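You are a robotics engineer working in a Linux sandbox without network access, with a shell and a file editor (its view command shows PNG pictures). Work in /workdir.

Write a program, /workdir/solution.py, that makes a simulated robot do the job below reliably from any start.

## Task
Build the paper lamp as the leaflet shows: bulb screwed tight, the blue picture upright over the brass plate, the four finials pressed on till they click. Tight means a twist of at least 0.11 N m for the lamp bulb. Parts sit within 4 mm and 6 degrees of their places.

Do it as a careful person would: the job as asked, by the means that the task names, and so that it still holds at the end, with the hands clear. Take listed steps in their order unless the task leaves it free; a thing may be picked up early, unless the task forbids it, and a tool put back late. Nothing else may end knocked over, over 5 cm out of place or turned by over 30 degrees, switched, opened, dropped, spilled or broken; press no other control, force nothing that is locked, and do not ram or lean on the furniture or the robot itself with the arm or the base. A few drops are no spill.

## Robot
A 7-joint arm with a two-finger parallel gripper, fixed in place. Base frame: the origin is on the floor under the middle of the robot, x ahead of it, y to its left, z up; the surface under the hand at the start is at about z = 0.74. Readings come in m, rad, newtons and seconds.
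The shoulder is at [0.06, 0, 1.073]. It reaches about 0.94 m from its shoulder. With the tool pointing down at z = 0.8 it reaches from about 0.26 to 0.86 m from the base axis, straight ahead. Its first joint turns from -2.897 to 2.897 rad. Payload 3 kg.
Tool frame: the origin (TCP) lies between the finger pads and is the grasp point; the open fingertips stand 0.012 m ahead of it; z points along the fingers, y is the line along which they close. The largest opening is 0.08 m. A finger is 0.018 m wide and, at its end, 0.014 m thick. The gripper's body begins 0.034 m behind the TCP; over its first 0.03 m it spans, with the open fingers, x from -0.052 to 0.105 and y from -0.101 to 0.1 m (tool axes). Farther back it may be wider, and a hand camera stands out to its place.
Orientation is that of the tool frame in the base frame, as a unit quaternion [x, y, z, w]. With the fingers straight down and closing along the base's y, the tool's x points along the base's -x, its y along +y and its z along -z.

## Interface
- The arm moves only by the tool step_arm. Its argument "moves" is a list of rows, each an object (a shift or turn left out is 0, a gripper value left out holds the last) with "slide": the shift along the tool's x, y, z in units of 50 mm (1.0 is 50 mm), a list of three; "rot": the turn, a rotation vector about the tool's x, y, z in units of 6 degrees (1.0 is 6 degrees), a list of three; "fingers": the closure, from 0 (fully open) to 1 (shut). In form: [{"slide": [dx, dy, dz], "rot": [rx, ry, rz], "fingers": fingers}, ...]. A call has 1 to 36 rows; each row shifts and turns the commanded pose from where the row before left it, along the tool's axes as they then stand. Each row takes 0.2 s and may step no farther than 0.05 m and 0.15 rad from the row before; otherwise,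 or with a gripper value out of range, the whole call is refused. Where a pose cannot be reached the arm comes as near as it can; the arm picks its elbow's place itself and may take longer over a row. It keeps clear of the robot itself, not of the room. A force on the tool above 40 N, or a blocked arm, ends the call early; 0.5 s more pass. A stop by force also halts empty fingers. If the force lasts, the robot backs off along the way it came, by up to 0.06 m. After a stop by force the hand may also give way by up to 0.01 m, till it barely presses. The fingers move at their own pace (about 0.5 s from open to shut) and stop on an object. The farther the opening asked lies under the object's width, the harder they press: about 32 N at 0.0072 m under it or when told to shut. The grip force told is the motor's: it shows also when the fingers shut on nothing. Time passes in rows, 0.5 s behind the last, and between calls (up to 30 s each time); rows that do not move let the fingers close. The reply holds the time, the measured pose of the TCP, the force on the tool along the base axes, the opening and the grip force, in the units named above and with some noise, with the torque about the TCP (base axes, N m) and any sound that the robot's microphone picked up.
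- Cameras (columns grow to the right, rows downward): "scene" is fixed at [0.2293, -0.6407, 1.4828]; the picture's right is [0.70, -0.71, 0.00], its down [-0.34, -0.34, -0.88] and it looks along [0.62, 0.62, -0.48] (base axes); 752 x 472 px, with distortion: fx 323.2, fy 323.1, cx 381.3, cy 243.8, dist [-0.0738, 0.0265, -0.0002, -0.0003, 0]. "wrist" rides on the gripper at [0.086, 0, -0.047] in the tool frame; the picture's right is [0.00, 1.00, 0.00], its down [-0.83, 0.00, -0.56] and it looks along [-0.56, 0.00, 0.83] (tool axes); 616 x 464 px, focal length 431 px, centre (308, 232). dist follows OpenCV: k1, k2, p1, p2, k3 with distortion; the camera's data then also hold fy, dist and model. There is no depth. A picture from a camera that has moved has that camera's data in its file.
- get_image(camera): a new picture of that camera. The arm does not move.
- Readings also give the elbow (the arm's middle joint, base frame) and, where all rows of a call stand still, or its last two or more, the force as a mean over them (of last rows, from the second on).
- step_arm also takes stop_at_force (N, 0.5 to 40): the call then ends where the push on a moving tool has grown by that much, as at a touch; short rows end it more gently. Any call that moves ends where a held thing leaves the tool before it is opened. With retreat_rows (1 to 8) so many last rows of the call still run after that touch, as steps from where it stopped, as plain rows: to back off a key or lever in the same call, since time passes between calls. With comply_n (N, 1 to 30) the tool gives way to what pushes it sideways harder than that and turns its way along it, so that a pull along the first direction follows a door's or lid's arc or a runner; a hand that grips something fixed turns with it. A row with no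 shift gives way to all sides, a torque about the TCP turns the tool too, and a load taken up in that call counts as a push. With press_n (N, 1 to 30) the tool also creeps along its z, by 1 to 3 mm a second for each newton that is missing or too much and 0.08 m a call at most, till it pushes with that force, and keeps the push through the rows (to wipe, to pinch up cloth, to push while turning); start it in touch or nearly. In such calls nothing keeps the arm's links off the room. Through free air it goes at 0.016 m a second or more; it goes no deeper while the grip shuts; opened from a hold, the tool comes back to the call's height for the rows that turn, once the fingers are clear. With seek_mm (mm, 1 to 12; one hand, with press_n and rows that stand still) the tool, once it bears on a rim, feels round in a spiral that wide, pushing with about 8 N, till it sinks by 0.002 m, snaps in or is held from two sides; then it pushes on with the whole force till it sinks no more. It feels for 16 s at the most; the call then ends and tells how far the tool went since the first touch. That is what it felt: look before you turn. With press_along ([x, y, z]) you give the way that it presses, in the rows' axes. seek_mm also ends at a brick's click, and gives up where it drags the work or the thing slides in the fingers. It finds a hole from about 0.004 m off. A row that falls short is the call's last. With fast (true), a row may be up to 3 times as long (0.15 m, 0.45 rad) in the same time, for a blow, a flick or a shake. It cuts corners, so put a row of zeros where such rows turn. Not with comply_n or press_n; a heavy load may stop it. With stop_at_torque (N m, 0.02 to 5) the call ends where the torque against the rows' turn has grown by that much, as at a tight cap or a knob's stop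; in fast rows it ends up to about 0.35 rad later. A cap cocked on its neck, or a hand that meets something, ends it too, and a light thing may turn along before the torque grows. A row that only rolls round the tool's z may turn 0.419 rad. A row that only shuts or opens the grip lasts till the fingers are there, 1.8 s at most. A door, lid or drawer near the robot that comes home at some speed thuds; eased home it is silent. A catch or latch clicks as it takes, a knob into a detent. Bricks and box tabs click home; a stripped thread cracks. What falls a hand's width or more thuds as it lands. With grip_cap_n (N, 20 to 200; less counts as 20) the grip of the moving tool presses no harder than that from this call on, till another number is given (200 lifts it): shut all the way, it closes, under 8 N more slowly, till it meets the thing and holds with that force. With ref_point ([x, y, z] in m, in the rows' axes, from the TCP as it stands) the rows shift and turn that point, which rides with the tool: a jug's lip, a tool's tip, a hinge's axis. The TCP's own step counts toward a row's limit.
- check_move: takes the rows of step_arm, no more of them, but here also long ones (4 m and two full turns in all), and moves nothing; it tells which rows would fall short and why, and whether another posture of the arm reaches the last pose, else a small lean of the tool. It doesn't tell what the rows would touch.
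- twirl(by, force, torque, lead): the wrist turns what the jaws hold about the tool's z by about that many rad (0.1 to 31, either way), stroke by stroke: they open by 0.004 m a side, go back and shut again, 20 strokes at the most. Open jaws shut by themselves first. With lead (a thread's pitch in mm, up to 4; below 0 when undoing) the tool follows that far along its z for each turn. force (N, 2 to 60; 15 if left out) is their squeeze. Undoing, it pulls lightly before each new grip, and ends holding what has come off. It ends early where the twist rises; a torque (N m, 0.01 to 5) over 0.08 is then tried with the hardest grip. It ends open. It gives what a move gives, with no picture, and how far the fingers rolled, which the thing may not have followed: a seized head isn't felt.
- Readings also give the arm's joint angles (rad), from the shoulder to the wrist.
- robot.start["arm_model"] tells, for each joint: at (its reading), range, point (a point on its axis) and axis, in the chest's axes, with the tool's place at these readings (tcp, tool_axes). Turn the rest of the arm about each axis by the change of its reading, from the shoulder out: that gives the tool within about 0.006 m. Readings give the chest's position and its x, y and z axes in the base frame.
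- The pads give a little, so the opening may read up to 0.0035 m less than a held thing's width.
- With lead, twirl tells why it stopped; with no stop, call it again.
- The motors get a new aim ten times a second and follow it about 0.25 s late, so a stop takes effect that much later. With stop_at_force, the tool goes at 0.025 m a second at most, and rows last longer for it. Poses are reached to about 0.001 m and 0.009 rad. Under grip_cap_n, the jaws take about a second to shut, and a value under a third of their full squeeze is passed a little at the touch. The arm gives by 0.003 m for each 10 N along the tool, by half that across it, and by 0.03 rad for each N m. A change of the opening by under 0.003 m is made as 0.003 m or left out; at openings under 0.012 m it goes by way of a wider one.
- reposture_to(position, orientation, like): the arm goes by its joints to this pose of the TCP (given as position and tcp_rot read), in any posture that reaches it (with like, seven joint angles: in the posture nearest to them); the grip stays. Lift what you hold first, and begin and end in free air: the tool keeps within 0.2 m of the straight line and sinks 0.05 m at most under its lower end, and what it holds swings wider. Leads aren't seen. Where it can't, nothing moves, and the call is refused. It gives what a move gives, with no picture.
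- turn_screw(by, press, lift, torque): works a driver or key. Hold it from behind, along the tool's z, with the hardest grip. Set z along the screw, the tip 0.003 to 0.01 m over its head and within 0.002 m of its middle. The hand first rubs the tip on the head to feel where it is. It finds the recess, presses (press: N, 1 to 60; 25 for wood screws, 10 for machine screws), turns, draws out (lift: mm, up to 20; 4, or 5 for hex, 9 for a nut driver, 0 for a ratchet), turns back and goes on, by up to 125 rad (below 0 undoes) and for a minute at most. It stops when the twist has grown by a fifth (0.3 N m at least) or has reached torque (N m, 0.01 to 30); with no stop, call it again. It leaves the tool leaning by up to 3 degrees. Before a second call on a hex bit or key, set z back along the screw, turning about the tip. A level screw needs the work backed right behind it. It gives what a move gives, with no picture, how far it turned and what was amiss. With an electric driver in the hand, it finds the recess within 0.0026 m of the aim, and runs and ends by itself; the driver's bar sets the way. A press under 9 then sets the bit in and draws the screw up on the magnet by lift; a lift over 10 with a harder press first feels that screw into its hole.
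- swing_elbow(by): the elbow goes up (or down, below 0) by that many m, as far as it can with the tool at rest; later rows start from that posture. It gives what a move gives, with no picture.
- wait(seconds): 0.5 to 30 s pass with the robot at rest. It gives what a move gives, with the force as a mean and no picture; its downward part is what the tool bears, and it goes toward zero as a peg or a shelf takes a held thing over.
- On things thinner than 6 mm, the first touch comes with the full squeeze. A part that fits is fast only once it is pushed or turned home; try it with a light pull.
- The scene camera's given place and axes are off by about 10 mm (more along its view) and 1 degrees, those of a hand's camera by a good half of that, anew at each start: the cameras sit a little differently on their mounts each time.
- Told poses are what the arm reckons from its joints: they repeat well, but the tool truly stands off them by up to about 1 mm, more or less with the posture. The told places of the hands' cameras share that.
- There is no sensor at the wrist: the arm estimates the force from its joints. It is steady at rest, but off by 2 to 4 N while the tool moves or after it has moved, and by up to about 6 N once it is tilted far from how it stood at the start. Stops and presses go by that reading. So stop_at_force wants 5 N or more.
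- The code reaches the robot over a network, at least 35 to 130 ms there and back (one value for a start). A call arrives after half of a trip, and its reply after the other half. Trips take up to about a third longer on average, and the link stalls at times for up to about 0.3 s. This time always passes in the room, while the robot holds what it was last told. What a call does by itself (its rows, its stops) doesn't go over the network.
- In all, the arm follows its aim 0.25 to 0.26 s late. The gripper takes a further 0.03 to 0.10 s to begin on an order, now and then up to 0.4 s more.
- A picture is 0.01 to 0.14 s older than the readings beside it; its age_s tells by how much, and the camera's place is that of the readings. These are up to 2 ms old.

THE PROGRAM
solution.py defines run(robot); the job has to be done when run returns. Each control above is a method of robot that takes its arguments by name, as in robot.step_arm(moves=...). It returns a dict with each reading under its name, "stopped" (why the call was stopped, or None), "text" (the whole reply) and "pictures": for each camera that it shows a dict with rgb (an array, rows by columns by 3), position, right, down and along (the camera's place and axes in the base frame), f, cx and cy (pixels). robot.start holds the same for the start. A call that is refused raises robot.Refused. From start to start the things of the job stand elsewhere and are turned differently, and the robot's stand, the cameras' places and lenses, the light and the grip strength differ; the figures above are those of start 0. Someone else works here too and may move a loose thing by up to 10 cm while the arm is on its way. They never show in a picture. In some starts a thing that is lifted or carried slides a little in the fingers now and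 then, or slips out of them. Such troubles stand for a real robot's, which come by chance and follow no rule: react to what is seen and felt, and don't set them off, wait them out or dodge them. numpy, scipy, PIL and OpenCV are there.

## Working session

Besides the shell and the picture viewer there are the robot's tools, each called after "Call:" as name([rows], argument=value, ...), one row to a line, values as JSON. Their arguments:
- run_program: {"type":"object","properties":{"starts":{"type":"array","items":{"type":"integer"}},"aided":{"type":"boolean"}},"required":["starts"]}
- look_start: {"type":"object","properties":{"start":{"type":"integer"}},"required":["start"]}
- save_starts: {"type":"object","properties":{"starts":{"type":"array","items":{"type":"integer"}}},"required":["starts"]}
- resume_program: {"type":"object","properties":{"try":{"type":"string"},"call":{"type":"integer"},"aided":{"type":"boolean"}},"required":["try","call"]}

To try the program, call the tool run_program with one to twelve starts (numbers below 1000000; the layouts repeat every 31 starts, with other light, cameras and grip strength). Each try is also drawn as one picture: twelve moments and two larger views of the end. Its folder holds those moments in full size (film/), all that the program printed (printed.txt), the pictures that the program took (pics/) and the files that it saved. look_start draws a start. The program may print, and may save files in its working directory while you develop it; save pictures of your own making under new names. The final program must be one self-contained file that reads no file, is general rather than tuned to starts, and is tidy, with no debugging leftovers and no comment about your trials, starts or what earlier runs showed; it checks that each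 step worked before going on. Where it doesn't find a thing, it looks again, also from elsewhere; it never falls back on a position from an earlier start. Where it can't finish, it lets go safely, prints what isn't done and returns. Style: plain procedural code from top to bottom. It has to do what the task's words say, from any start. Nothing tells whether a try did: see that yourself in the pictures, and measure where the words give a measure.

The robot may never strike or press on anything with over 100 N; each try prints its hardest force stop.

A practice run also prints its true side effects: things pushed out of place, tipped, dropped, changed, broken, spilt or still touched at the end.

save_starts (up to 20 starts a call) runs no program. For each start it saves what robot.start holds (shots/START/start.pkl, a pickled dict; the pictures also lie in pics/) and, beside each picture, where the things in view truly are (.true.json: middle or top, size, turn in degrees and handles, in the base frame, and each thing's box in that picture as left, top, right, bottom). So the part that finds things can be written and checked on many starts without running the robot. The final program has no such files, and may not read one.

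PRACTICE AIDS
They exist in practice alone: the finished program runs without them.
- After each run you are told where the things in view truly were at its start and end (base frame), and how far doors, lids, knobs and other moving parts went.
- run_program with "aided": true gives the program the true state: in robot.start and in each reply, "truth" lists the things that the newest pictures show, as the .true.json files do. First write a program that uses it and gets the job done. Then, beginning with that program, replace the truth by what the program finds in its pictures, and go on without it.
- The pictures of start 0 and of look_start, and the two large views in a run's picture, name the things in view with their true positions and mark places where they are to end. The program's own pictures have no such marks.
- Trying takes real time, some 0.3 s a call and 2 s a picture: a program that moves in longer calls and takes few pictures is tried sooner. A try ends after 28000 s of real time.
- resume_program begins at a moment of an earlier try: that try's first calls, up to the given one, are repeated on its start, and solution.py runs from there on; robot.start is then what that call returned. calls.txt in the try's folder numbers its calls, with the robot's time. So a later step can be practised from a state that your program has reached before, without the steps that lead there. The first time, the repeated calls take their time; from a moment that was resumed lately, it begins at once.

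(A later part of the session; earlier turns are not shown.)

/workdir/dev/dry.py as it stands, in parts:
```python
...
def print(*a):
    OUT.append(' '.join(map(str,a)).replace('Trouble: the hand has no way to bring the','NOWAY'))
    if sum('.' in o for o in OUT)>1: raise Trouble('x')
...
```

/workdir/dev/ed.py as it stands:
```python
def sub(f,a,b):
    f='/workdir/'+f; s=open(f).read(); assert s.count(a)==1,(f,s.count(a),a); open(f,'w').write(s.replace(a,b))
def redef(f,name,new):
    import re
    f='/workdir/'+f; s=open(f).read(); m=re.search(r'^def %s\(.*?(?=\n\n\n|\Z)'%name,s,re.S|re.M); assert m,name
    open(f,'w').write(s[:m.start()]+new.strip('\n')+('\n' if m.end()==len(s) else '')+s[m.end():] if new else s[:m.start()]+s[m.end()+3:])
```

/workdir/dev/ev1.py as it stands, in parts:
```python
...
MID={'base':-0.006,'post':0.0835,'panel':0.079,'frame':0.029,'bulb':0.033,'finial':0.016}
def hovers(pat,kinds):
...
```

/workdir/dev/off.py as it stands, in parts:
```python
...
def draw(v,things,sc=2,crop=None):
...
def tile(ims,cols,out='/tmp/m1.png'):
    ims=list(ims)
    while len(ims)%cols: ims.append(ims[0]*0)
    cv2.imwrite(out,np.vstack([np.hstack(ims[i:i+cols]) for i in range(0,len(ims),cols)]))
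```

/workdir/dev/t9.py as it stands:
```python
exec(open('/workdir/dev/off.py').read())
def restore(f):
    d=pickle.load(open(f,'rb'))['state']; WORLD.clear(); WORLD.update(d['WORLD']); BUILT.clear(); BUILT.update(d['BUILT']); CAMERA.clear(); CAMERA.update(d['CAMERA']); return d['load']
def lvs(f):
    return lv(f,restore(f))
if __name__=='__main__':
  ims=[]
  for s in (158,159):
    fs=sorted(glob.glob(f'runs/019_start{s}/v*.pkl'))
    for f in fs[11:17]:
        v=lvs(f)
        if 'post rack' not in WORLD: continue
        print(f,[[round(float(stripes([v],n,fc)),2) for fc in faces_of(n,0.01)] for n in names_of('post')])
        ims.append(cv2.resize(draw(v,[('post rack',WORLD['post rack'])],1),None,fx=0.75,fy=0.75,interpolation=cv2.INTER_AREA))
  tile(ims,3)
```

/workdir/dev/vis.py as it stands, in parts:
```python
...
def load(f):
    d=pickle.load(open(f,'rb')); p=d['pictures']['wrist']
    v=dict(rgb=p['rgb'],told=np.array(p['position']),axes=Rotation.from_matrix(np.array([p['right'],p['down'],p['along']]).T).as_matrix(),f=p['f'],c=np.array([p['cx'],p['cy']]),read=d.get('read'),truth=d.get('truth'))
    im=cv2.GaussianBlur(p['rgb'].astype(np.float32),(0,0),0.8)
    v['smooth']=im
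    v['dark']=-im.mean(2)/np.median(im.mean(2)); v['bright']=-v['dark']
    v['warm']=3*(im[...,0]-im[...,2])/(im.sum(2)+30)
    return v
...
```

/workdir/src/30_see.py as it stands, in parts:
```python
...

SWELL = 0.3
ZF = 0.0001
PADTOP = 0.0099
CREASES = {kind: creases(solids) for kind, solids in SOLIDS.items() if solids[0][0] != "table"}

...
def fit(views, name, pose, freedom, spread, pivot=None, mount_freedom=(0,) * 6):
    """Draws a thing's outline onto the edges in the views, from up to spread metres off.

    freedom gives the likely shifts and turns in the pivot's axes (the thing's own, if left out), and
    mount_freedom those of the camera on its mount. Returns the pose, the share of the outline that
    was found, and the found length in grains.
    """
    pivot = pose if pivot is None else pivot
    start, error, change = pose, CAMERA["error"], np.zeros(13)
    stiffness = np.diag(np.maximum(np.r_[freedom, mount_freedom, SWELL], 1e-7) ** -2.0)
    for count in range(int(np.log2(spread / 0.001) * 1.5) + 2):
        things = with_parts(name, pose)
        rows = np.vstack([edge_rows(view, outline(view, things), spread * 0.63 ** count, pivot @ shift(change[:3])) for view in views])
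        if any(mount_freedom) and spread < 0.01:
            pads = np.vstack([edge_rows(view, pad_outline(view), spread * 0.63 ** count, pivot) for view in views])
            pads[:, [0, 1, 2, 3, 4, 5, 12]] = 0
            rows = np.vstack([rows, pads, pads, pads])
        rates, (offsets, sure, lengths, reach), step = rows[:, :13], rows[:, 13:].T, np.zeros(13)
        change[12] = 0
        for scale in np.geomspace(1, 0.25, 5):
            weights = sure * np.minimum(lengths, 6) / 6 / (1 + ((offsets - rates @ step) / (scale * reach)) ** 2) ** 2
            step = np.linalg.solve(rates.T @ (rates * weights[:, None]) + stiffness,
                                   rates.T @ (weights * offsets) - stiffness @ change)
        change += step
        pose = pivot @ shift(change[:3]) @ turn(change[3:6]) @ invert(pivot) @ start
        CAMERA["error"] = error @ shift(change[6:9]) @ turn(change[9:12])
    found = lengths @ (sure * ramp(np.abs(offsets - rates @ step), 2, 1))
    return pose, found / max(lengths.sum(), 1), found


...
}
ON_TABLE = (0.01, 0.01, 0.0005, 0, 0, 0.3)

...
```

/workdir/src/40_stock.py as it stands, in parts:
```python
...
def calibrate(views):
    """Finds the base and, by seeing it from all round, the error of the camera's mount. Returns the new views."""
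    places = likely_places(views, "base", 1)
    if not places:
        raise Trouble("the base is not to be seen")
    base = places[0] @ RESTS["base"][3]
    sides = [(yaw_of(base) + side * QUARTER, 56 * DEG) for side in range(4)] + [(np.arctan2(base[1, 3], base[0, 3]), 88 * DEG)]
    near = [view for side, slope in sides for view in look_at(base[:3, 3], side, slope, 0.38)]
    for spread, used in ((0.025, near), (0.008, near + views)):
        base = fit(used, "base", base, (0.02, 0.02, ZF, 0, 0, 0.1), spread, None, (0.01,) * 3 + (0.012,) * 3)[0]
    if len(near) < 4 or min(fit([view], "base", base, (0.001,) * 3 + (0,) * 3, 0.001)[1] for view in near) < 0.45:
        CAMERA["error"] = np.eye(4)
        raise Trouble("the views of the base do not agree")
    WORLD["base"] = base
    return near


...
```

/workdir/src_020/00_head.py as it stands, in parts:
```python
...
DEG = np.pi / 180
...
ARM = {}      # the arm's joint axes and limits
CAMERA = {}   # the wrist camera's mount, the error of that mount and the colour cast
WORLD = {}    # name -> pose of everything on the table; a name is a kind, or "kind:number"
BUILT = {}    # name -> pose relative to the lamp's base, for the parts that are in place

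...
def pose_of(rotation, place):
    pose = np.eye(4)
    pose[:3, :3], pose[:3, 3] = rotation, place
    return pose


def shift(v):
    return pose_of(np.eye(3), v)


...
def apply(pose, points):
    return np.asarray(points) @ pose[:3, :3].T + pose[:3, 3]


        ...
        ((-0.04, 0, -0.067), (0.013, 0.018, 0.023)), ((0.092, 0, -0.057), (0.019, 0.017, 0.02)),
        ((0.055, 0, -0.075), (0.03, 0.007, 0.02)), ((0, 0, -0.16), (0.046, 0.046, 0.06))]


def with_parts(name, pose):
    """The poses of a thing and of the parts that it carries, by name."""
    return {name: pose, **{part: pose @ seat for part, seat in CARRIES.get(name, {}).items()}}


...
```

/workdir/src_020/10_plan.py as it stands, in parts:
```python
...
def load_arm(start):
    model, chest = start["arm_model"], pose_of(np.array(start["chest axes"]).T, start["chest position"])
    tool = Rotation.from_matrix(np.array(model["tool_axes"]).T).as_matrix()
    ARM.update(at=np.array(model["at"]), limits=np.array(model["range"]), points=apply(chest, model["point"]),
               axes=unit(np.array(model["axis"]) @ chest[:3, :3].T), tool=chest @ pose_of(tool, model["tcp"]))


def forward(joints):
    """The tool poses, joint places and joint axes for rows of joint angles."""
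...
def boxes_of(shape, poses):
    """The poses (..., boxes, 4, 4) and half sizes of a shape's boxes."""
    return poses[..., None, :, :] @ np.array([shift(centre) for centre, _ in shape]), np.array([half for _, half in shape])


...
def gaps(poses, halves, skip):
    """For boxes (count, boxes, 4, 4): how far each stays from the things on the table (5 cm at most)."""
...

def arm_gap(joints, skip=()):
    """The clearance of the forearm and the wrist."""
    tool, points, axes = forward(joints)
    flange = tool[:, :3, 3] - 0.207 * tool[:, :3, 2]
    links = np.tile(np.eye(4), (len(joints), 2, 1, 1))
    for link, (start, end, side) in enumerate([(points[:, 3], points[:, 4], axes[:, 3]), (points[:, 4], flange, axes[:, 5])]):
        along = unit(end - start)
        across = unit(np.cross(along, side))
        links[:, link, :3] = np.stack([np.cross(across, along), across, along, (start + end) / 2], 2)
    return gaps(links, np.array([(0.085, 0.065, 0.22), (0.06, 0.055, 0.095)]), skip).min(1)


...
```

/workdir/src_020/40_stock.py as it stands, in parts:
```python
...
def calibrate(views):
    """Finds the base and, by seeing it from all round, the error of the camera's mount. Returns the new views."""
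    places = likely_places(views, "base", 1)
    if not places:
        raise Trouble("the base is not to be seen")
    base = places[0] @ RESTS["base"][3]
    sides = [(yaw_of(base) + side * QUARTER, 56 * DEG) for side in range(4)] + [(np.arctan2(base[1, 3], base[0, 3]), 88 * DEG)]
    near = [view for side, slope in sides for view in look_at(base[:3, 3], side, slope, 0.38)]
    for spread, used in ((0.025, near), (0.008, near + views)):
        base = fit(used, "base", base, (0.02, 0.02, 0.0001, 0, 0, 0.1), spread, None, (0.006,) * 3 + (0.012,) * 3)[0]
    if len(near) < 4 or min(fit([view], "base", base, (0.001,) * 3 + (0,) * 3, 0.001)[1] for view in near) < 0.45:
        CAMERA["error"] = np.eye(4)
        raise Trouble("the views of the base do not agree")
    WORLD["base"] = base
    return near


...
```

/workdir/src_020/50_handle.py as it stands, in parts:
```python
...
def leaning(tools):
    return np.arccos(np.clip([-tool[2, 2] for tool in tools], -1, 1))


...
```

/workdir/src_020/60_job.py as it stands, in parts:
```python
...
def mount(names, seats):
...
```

View /tmp/m1.png

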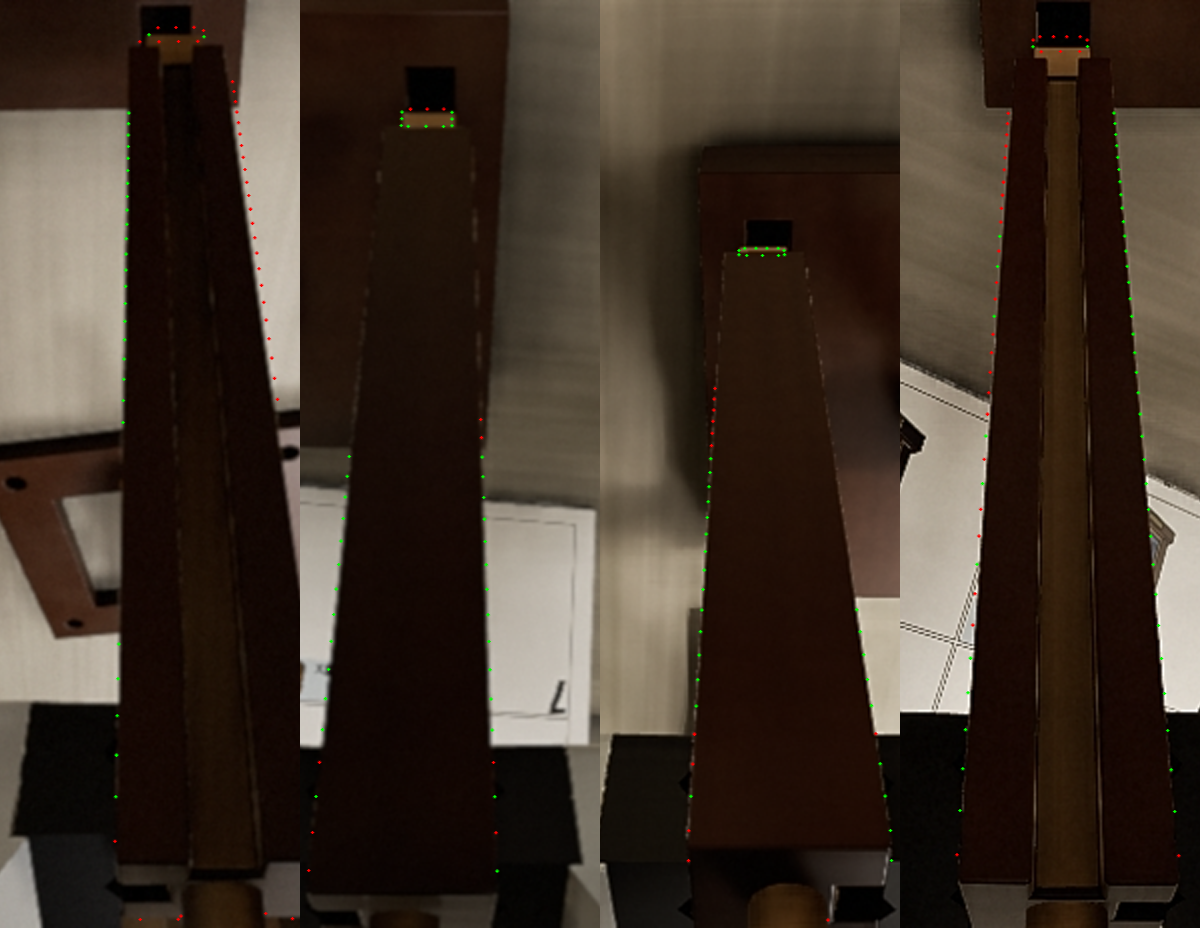

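```bash
cd /workdir && cat > /tmp/e10.py <<'E'
exec(open('/workdir/dev/ev1.py').read())
cal=pickle.load(open('/tmp/cal.pk','rb'))
H=[]
for kind in ('post','panel','frame','finial','bulb'):
  res={}
  for f,v,tl,tb in hovers('runs/020*',[kind]):
    CAMERA['error']=cal[f[14:17]]; tool=v['tool']; name,held=v['load']; P0=tool@held
    lev=pose_of(np.c_[np.cross(tool[:3,1],Z),tool[:3,1],Z],tool[:3,3])
    fr=(0.002,0.0003,0.002,0.002,0.0005,0.0005) if kind in('frame','finial','bulb') else (0.0001,0.0003,0.004,0.002,0.0005,0.0005)
    P,s,l=fit([v],name,P0,fr,0.008,lev); el=(apply(P,Z*MID[kind])-tl)@lev[:3,:3]*1000
    res.setdefault('load',[]).append((*el,s))
    for zf in (0,0.0001,0.0005):
        B=WORLD['base'].copy(); B[2,3]=0.773
        B,s,l=fit([v],'base',B,(0.01,0.01,zf,0,0,0.3),0.006,shift(B[:3,3])); eb=(apply(B,Z*MID['base'])-tb)@lev[:3,:3]*1000
        res.setdefault(zf,[]).append((*(el-eb),s))
  for k in res: a=np.array(res[k]); print(kind,k,len(a),'med',np.median(a,0).round(2),'mad',(1.48*np.median(np.abs(a-np.median(a,0)),0))[:3].round(2),'max',np.abs(a).max(0)[:3].round(1),'minshare',np.sort(a[:,3])[:3].round(2))
m=_s['arm_model']; print(np.round(ARM['points'],3),np.round(ARM['axes'],2),ARM['at'],ARM['tool'].round(3))
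E
python3 /tmp/e10.py
```

```text
post load 38 med [ 0.28  0.19 -0.27  0.9 ] mad [0.75 0.93 1.38] max [2.2 1.6 3.4] minshare [0.56 0.61 0.71]
post 0 38 med [ 0.14  0.08 -0.27  0.94] mad [0.94 0.6  1.38] max [2.3 1.4 3.4] minshare [0.76 0.79 0.82]
post 0.0001 38 med [ 0.14  0.08 -0.28  0.94] mad [0.93 0.59 1.38] max [2.3 1.4 3.4] minshare [0.76 0.79 0.82]
post 0.0005 38 med [ 0.16  0.08 -0.32  0.94] mad [0.75 0.49 1.54] max [2.3 1.3 3.3] minshare [0.76 0.79 0.82]
panel load 33 med [ 0.49 -0.34 -0.63  0.98] mad [1.24 0.91 0.62] max [ 3.5  1.8 20.6] minshare [0.76 0.9  0.9 ]
panel 0 33 med [ 0.14  0.12 -0.63  0.88] mad [1.51 0.79 0.62] max [ 2.5  1.4 20.6] minshare [0.34 0.34 0.35]
panel 0.0001 33 med [ 0.14  0.11 -0.63  0.88] mad [1.52 0.79 0.62] max [ 2.5  1.4 20.6] minshare [0.34 0.34 0.35]
panel 0.0005 33 med [ 0.23  0.11 -0.72  0.89] mad [1.39 0.72 0.54] max [ 2.4  1.4 20.5] minshare [0.34 0.34 0.35]
frame load 5 med [ 0.2   0.34 -0.5   0.84] mad [1.19 0.1  0.09] max [2.3 1.2 1.3] minshare [0.75 0.83 0.84]
frame 0 5 med [-0.41 -0.01 -0.5   0.58] mad [1.01 0.38 0.09] max [1.4 1.6 1.3] minshare [0.   0.   0.58]
frame 0.0001 5 med [-0.41 -0.01 -0.5   0.58] mad [1.01 0.38 0.09] max [1.4 1.6 1.3] minshare [0.   0.   0.58]
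frame 0.0005 5 med [-0.41 -0.01 -0.5   0.58] mad [1.01 0.38 0.09] max [1.4 1.6 1.3] minshare [0.   0.   0.58]
finial load 18 med [ 0.6   0.6  -0.37  0.72] mad [1.02 0.49 0.94] max [ 6.5  1.2 19.1] minshare [0.28 0.39 0.52]
finial 0 18 med [-0.39  0.85 -0.37  0.54] mad [2.32 1.13 0.94] max [ 5.6  2.1 19.1] minshare [0.24 0.39 0.42]
finial 0.0001 18 med [-0.44  0.85 -0.31  0.55] mad [2.36 1.14 0.92] max [ 5.6  2.1 19.1] minshare [0.24 0.41 0.42]
finial 0.0005 18 med [-0.79  0.64  0.25  0.61] mad [3.97 1.04 0.81] max [ 5.9  1.8 18.9] minshare [0.25 0.48 0.49]
bulb load 10 med [ 0.48 -0.67  0.19  1.  ] mad [0.54 1.55 0.98] max [1.3 1.8 1.3] minshare [0.56 1.   1.  ]
bulb 0 10 med [ 0.2  -0.25  0.19  0.98] mad [0.52 0.76 0.98] max [0.8 1.  1.3] minshare [0.88 0.9  0.95]
bulb 0.0001 10 med [ 0.19 -0.25  0.2   0.98] mad [0.52 0.76 0.94] max [0.8 1.  1.3] minshare [0.88 0.9  0.95]
bulb 0.0005 10 med [ 0.18 -0.25  0.27  0.98] mad [0.31 0.77 0.52] max [0.8 1.  1.4] minshare [0.88 0.9  0.95]
[[ 0.06   0.     1.073]
 [ 0.06   0.     1.073]
 [-0.013 -0.042  1.378]
 [ 0.056 -0.002  1.4  ]
 [ 0.358  0.173  1.219]
 [ 0.358  0.173  1.219]
 [ 0.434  0.217  1.112]] [[ 0.    0.    1.  ]
 [-0.5   0.87  0.  ]
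 [-0.23 -0.13  0.96]
 [-0.5   0.87 -0.  ]
 [ 0.67  0.39 -0.64]
 [-0.5   0.87  0.  ]
 [ 0.    0.   -1.  ]] [ 0.5229 -0.2698  0.0021  2.5286  0.0007  0.8824  0.5243] [[-1.    -0.     0.     0.434]
 [-0.     1.     0.     0.217]
 [-0.     0.    -1.     1.012]
 [ 0.     0.     0.     1.   ]]
```

```bash
cd /workdir && cat > /tmp/e11.py <<'E'
exec(open('/workdir/dev/ev1.py').read())
cal=pickle.load(open('/tmp/cal.pk','rb')); ims=[]
for f,v,tl,tb in hovers('runs/020*',['finial','frame']):
    CAMERA['error']=cal[f[14:17]]; tool=v['tool']; name,held=v['load']; P0=tool@held; out=''
    for fr in ((0.01,0.01,0,0,0,0.3),(0.0003,0.0003,0.0002,0,0,0.003),(0.0001,0.0001,0.0001,0,0,0.001)):
        B0=WORLD['base'].copy(); B0[2,3]=0.773
        B,s,l=fit([v],'base',B0,fr,0.005,shift(B0[:3,3])); out+=' | %s %.2f %d'%(((apply(B,Z*MID['base'])-tb)*1000).round(1)[:2],s,l)
    print(f[14:22],name[:3],'lean %.0f'%(leaning([tool])[0]/DEG),((apply(B0,Z*MID['base'])-tb)*1000).round(1)[:2],out)
    if f[14:17] in('177','178') and len(ims)<9: WORLD.update(with_parts('base',B)); ims.append(cv2.resize(draw(v,[('base',B)],1),None,fx=0.8,fy=0.8,interpolation=cv2.INTER_AREA))
tile(ims,3)
E
python3 /tmp/e11.py | sed 's/  */ /g'
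```

```text
168/v252 fra lean 0 [-1. -0.6] | [-1. -0.6] 0.00 0 | [-1. -0.6] 0.00 0 | [-1. -0.6] 0.00 0
168/v274 fin lean 90 [-1. -0.6] | [-0.8 0.2] 0.74 604 | [-0.9 -0.2] 0.72 592 | [-1. -0.6] 0.70 578
168/v340 fin lean 90 [-0.3 0.5] | [-0.8 0.3] 0.74 609 | [-0.8 0.4] 0.74 608 | [-0.4 0.4] 0.75 611
168/v392 fin lean 91 [-0. 0.1] | [-0.1 -1. ] 0.73 585 | [-0.1 -0.3] 0.75 601 | [-0. 0.] 0.70 559
168/v460 fin lean 90 [ 0. -0.4] | [0.7 1.6] 0.24 190 | [ 0.3 -0.4] 0.18 146 | [ 0.1 -0.4] 0.14 110
171/v268 fra lean 0 [-2.9 0.7] | [-1.3 0.6] 0.90 71 | [-2.9 0.7] 0.07 5 | [-2.9 0.7] 0.07 5
171/v324 fin lean 90 [-2.1 0.9] | [-2.1 0.3] 0.66 431 | [-2.1 0.8] 0.63 404 | [-2.1 0.9] 0.63 404
174/v269 fra lean 0 [ 0.6 -1. ] | [-2.8 3.4] 0.57 162 | [ 0.6 -0.3] 0.78 212 | [ 0.6 -1. ] 0.14 18
174/v317 fin lean 90 [ 1.5 -0.7] | [ 2.2 -2.1] 0.71 667 | [ 1.7 -1.4] 0.71 665 | [ 1.5 -0.7] 0.54 498
174/v358 fin lean 45 [ 0.8 -0.7] | [ 0. -0.3] 0.48 721 | [ 0.2 -0.8] 0.47 708 | [ 0.6 -0.7] 0.43 639
174/v404 fin lean 45 [ 0.5 -0.6] | [-0.3 0.8] 0.51 765 | [ 0. -0.7] 0.45 685 | [ 0.3 -0.6] 0.46 699
174/v450 fin lean 45 [0.5 0. ] | [ 0.1 -0.4] 0.48 721 | [ 0.2 -0. ] 0.48 722 | [0.4 0. ] 0.45 671
174/v496 fin lean 45 [0.6 0.2] | [-0.3 0.2] 0.48 727 | [0.1 0.2] 0.46 692 | [0.4 0.2] 0.42 631
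177/v266 fra lean 0 [ 0.4 -0.7] | [ 0.4 -0.7] 0.00 0 | [ 0.4 -0.7] 0.00 0 | [ 0.4 -0.7] 0.00 0
177/v288 fin lean 60 [ 0.4 -0.7] | [-0. 4.6] 0.57 676 | [ 0. -0.7] 0.44 503 | [ 0.4 -0.7] 0.42 480
177/v339 fin lean 90 [ 1.4 -0.9] | [ 0.6 -1.2] 0.82 722 | [ 0.9 -1. ] 0.82 706 | [ 1.3 -0.9] 0.76 666
177/v360 fin lean 90 [ 0.8 -0.7] | [0.8 0.4] 0.69 736 | [ 0.7 -0.1] 0.78 837 | [ 0.8 -0.6] 0.66 786
177/v381 fin lean 75 [1. 0.9] | [-1.4 2.6] 0.65 746 | [0.5 1.3] 0.57 631 | [0.9 0.9] 0.44 497
178/v265 fra lean 0 [1.5 0.5] | [1.4 0.5] 1.00 3 | [1.5 0.5] 0.66 2 | [1.5 0.5] 0.64 2
178/v287 fin lean 44 [1.5 0.5] | [2.4 1.7] 0.40 437 | [1.2 0.6] 0.38 420 | [1.4 0.5] 0.37 407
178/v333 fin lean 44 [2.6 0.8] | [2.4 1.3] 0.42 470 | [1.7 0.9] 0.40 449 | [2.5 0.8] 0.26 289
178/v379 fin lean 44 [2.4 1. ] | [2.3 1.7] 0.45 505 | [1.7 1.2] 0.42 473 | [2.4 1. ] 0.27 308
178/v425 fin lean 44 [2.6 1.1] | [2.6 1.6] 0.43 478 | [1.9 1.2] 0.41 465 | [2.6 1.1] 0.27 307
```

View /tmp/m1.png

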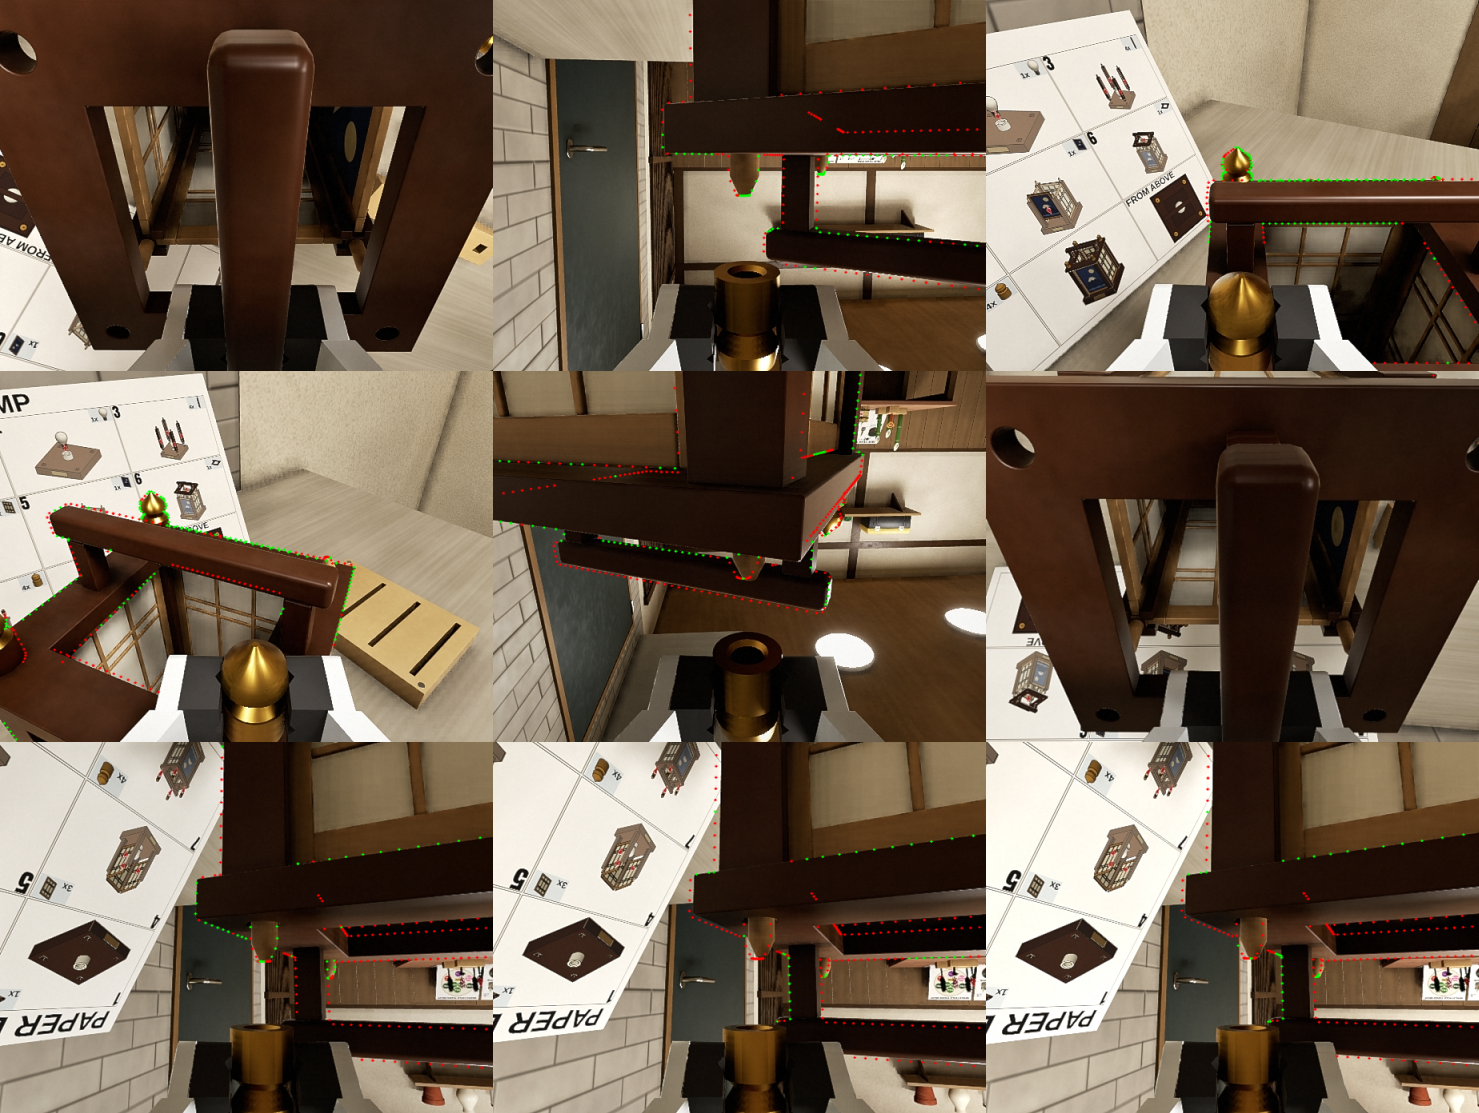

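```bash
cd /workdir && cat > /tmp/e1.py <<'E'
import sys; sys.path.insert(0,'/workdir/dev')
from ed import *
# ---- see
sub('src/30_see.py','SWELL = 0.3\nZF = 0.0001\nPADTOP = 0.0099\n','')
sub('src/30_see.py','mount_freedom, SWELL]','mount_freedom, 0.3]')
sub('src/30_see.py','PADTOP','0.0099')
sub('src/40_stock.py','0.02, ZF, 0','0.02, 0.0001, 0')
sub('src/30_see.py','ON_TABLE = (0.01, 0.01, 0.0005, 0, 0, 0.3)','ON_TABLE = (0.01, 0.01, 0.00005, 0, 0, 0.3)')
sub('src/30_see.py','''    mount_freedom those of the camera on its mount. Returns the pose, the share of the outline that
    was found, and the found length in grains.''','''    mount_freedom those of the camera on its mount, for which the finger pads count too once they are
    within reach. Returns the pose, the share of the outline that was found, and the found length in grains.''')
sub('src/30_see.py','''            pads[:, [0, 1, 2, 3, 4, 5, 12]] = 0
            rows = np.vstack([rows, pads, pads, pads])''','''            pads[:, :6] = pads[:, 12] = 0
            rows = np.vstack([rows] + 3 * [pads])''')
# ---- head
sub('src/00_head.py','''BUILT = {} ''','''HOMES = {}    # name -> the pose from which a thing was last taken, or where it was last seen
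BUILT = {} ''')
sub('src/00_head.py','''(0.046, 0.046, 0.06))]
''','''(0.046, 0.046, 0.06))]
# The last two links, from the middle of the wrist: y is the axis of joint 6, and z that of joint 5 or 7.
FOREARM = [((0, 0, -0.24), (0.06, 0.06, 0.16)), ((0, 0.085, -0.07), (0.052, 0.046, 0.123))]
WRIST = [((0, 0, 0), (0.047, 0.05, 0.047)), ((-0.088, 0, -0.015), (0.046, 0.052, 0.067))]
''')
redef('src/10_plan.py','arm_gap','''
def arm_gap(joints, skip=()):
    """The clearance of the forearm and the wrist."""
    _, points, axes = forward(joints)
    link, result = np.tile(np.eye(4), (len(joints), 1, 1)), []
    for shape, along in ((FOREARM, axes[:, 4]), (WRIST, axes[:, 6])):
        link[:, :3] = np.stack([np.cross(axes[:, 5], along), axes[:, 5], along, points[:, 5]], 2)
        result.append(gaps(*boxes_of(shape, link), skip).min(1))
    return np.minimum(*result)
''')
E
python3 /tmp/e1.py; cat dev/dry.py dev/dryall.sh; grep -n "leant" -B3 -A3 runs/020_start171/log.txt | cut -c1-260 | head -20
```

```text
# kinematic dry run of the planner on the 31 layouts
exec(open('/workdir/dev/off.py').read())
import json,os,builtins
np.set_printoptions(precision=3)
class Rb:
    class Refused(Exception): pass
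    def __init__(s,st): s.q=np.array(st['joint angles']); s.w=0.08; s.obj=0; s.P=forward(s.q[None])[0][0]; s.bad=0
    def r(s,text=''): return {'position':s.P[:3,3],'tcp_rot':Rotation.from_matrix(s.P[:3,:3]).as_quat(),'grip_width':s.w,'joint angles':s.q,'stopped':None,'text':text,'clock':0}
    def wait(s,**k): return s.r()
    def twirl(s,**k): return s.r('rose to the torque')
    def reposture_to(s,position,orientation,like): s.q=np.array(like); s.P=pose_of(Rotation.from_quat(orientation).as_matrix(),position); return s.r()
    def step_arm(s,moves,**k):
        for m in moves:
            s.P=s.P@shift(np.array(m.get('slide',(0,0,0)))*0.05)@turn(np.array(m.get('rot',(0,0,0)))*6*DEG)
            if 'fingers' in m: s.w=max(0.08*(1-m['fingers']),s.obj if m['fingers']==1 else 0)
        q,e=inverse(s.P[None],s.q[None],15); s.q=q[0]
        if e[0]>0.002: OUT.append('IK!')
        return s.r('snap')
OUT=[]
def print(*a):
    OUT.append(' '.join(map(str,a)).replace('Trouble: the hand has no way to bring the','NOWAY'))
    if sum('.' in o for o in OUT)>1: raise Trouble('x')
look=lambda:{}; follow=lambda *a:True; check_load=lambda v:None; look_again=lambda a:None
def lower(goal,depth): slide(tool_for(goal)); return 0
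_take=take
def take(n,g,w,j):
    STATE['robot'].obj=w-GRIPS[kind_of(n)][2]-0.001; OUT.append('%s%s/%.0f'%(n[0]+n[1]+n[-1],'E' if w>open_width(n)+0.001 else '',np.arccos(min(1,-(WORLD[n]@g)[2,2]))/DEG)); _take(n,g,w,j)
_pd=put_down
def put_down(g): OUT.append('->%.0f'%(apart(g,STATE['home'])*1000)); _pd(g)
_pk=park
def park(g): OUT.append('park'); _pk(g)
LEAF=json.load(open('/workdir/dev/leaf.json')) if os.path.exists('/workdir/dev/leaf.json') else {}
def layout(s):
    T={}
    for c in('scene','wrist'):
        for t in json.load(open(f'/workdir/shots/{s}/pics/000_{c}.true.json'))['things']: T[tuple(t['centre'])]=t
    T=list(T.values()); W={}; k=0
    for t in T:
        c=t['centre']; n=t['name']; a=t['yaw']*DEG
        if n=='paper lamp base': W['base']=upright(c[0],c[1],0.773,a)
        if n=='lamp top frame': W['frame']=upright(c[0],c[1],0.74,a)
        if n=='lamp post' and abs(a)<0.1: x,y=c[0],c[1]-0.365
        if n=='brass finial': W['finial:%d'%k]=upright(*c,a)@turn(Y*QUARTER)@shift(-Z*0.016); k+=1
        if n=='lamp bulb': W['bulb']=upright(c[0],c[1],0.7555,LEAF.get('b%d'%s,(s*97)%360)*DEG)@turn(Y*75*DEG)@shift(-Z*0.033)
    W.update(with_parts('post rack',upright(x,y+0.29,0.764,0))); W.update(with_parts('panel rack',upright(x-0.06,y-0.27,0.768,-QUARTER))); W['block']=upright(x-0.22,y-0.15,0.764,0)
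    far=max(p[0,3]+(0.1 if n=='base' else 0.03) for n,p in W.items() if abs(p[1,3]-y)<0.25)
    l=LEAF.get(str(s),(max(x+0.12,far+0.01),y,-90)); W['leaflet']=upright(l[0],l[1],0.74,l[2]*DEG)@turn(-X*27*DEG)
    return W
def dry(s,rng=None):
    st=pickle.load(open(f'/workdir/shots/{s}/start.pkl','rb')); load_arm(st); WORLD.clear(); BUILT.clear(); STATE.clear(); OUT.clear()
    rb=Rb(st); STATE.update(robot=rb,reply=rb.r(),load=None,aim=rb.P,picture='panel:0'); CAMERA.update(mount=MOUNT,error=np.eye(4))
    WORLD["table"]=shift(Z*TABLE)
    f=f'/workdir/dev/stock/{s}.pk'
    if os.path.exists(f): d=pickle.load(open(f,'rb')); WORLD.update(d['WORLD']); STATE['picture']=d['picture']
    else: WORLD.update(layout(s))
    if rng is not None: rng(s)
    STATE["ground"] = ground_covered()
    global take_stock; take_stock=lambda *a:None; t=time.time()
    try: build(); ok='ok'
    except Trouble: ok='FAILED'
    builtins.print(s,ok,'%.0fs'%(time.time()-t),' '.join(o for o in OUT if not(o[:2] in('po','pa','fr') and '/' in o and int(o.split('/')[1])<16))[:420],flush=True)
if __name__=='__main__':
    for s in map(int,sys.argv[1:]): dry(s)
export OMP_NUM_THREADS=1 OPENBLAS_NUM_THREADS=1; cd /workdir
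(python3 dev/dry.py $(seq 0 2 30) > /tmp/d0.txt 2>&1 &  python3 dev/dry.py $(seq 1 2 30) > /tmp/d1.txt 2>&1; wait); cat /tmp/d0.txt /tmp/d1.txt | sort -n
318- 556.7   #278 picture
319- 556.7 follow finial:1 True (0.57, 158) est-true [-1.16  0.8  -0.43] dyaw -78.9 tilt est 90.0 true 90
320- 556.7   #279 step  [723.4 -65.9 789.1] F [-0. -2.  1.] g 33.8 
321: 557.8   #280 step {'stop_at_force': 10} [730.7 -72.  768.7] F [-0. -1. -0.] g 33.8 ['the forearm leant on something, up to 46 N', 'hardest press of base, trunk or arm so far: 46 N', 'stops so far: 1', 'stopped in row 8: the arm was blocked (forearm on som
322: 560.1   #281 step {'stop_at_force': 10} [731.2 -72.  767.7] F [-0. -2. -0.] g 33.8 ['the forearm leant on something, up to 47 N', 'hardest press of base, trunk or arm so far: 46 N', 'stops so far: 2', 'stopped in row 6: the arm was blocked (forearm on som
323: 561.9   #282 step  [731.1 -72.4 767.6] F [-1. -2. -2.] g 33.8 ['the forearm leant on something, up to 18 N', 'hardest press of base, trunk or arm so far: 46 N', 'stops so far: 2']
324: 562.7   #283 step  [723.2 -65.2 822.8] F [ 0. -1. -1.] g 33.8 ['the forearm leant on something, up to 6 N', 'hardest press of base, trunk or arm so far: 46 N', 'stops so far: 2']
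325- 564.0 PRINT Trouble: the fingers did not get hold of the finial.
326- 564.0   #284 step  [723.3 -65.5 823. ] F [ 0. -1.  0.] g 79.8 ['hardest press of base, trunk or arm so far: 46 N', 'stops so far: 2']
327- 565.0   #285 step  [723.4 -65.1 919.1] F [-0. -2. -0.] g 79.8 ['hardest press of base, trunk or arm so far: 46 N', 'stops so far: 2']
--
351- 605.2   #311 picture
352- 605.2 follow finial:1 True (0.61, 167) est-true [-1.23 -0.12 -0.7 ] dyaw -80.6 tilt est 90.0 true 90
353- 605.2   #312 step  [723.3 -67.  788.6] F [-1. -2.  0.] g 34.4 ['hardest press of base, trunk or arm so far: 46 N', 'stops so far: 2']
354: 606.5   #313 step {'stop_at_force': 10} [732.  -81.7 775. ] F [-0. -2. -1.] g 34.4 ['the forearm leant on something, up to 47 N', 'hardest press of base, trunk or arm so far: 46 N', 'stops so far: 3', 'stopped in row 8: the arm was blocked (forearm on som
355: 609.7   #314 step {'stop_at_force': 10} [724.4 -69.2 755.8] F [ 0. -2. -0.] g 34.4 ['the forearm leant on something, up to 21 N', 'hardest press of base, trunk or arm so far: 46 N', 'stops so far: 3']
356: 612.3   #315 step  [723.7 -68.  754.2] F [ 0. -2. -0.] g 16.4 ['the forearm leant on something, up to 9 N', 'hardest press of base, trunk or arm so far: 46 N', 'stops so far: 3']
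357: 613.3   #316 step  [723.2 -67.2 794. ] F [-1. -1. -1.] g 16.4 ['the forearm leant on something, up to 5 N', 'hardest press of base, trunk or arm so far: 46 N', 'stops so far: 3']
358- 616.2   #318 picture
359- 616.2 load finial:1 [(0.3, 90), (0.37, 101)] change [ 0. -0. -0.] [0. 0. 0.] est-true [-0.56 -0.67 -0.38] dyaw -84.0 tilt est 89.7 true 90
```

```bash
cd /workdir && cat > /tmp/e12.py <<'E'
exec(open('/workdir/dev/ev1.py').read())
for d in sorted(glob.glob('runs/020*')):
    s=pickle.load(open(d+'/stock.pk','rb')); load_arm(s['start']); o=[]
    for f in sorted(glob.glob(d+'/v*.pkl')):
        restore(f); r=pickle.load(open(f,'rb'))['read']; g=arm_gap(np.array([r['joint angles']]),['unseen'])[0]
        if g<0.02: o.append('%s:%.0f%s'%(f[-7:-4],g*1000,'L' if 'leant' in r['text'] else ''))
    print(d[-3:],*o)
E
python3 /tmp/e12.py; for d in runs/020*; do s=${d: -3}; cp $d/stock.pk dev/stock/$((s%31)).pk; done; ls dev/stock | tr '\n' ' '
```

```text
167
168
169
170
171 311:19 318:-2 437:19
172
173
174
175
176
177
178
1.pk 11.pk 12.pk 13.pk 14.pk 15.pk 16.pk 17.pk 18.pk 19.pk 2.pk 20.pk 21.pk 22.pk 23.pk 5.pk 7.pk 8.pk 9.pk 
```

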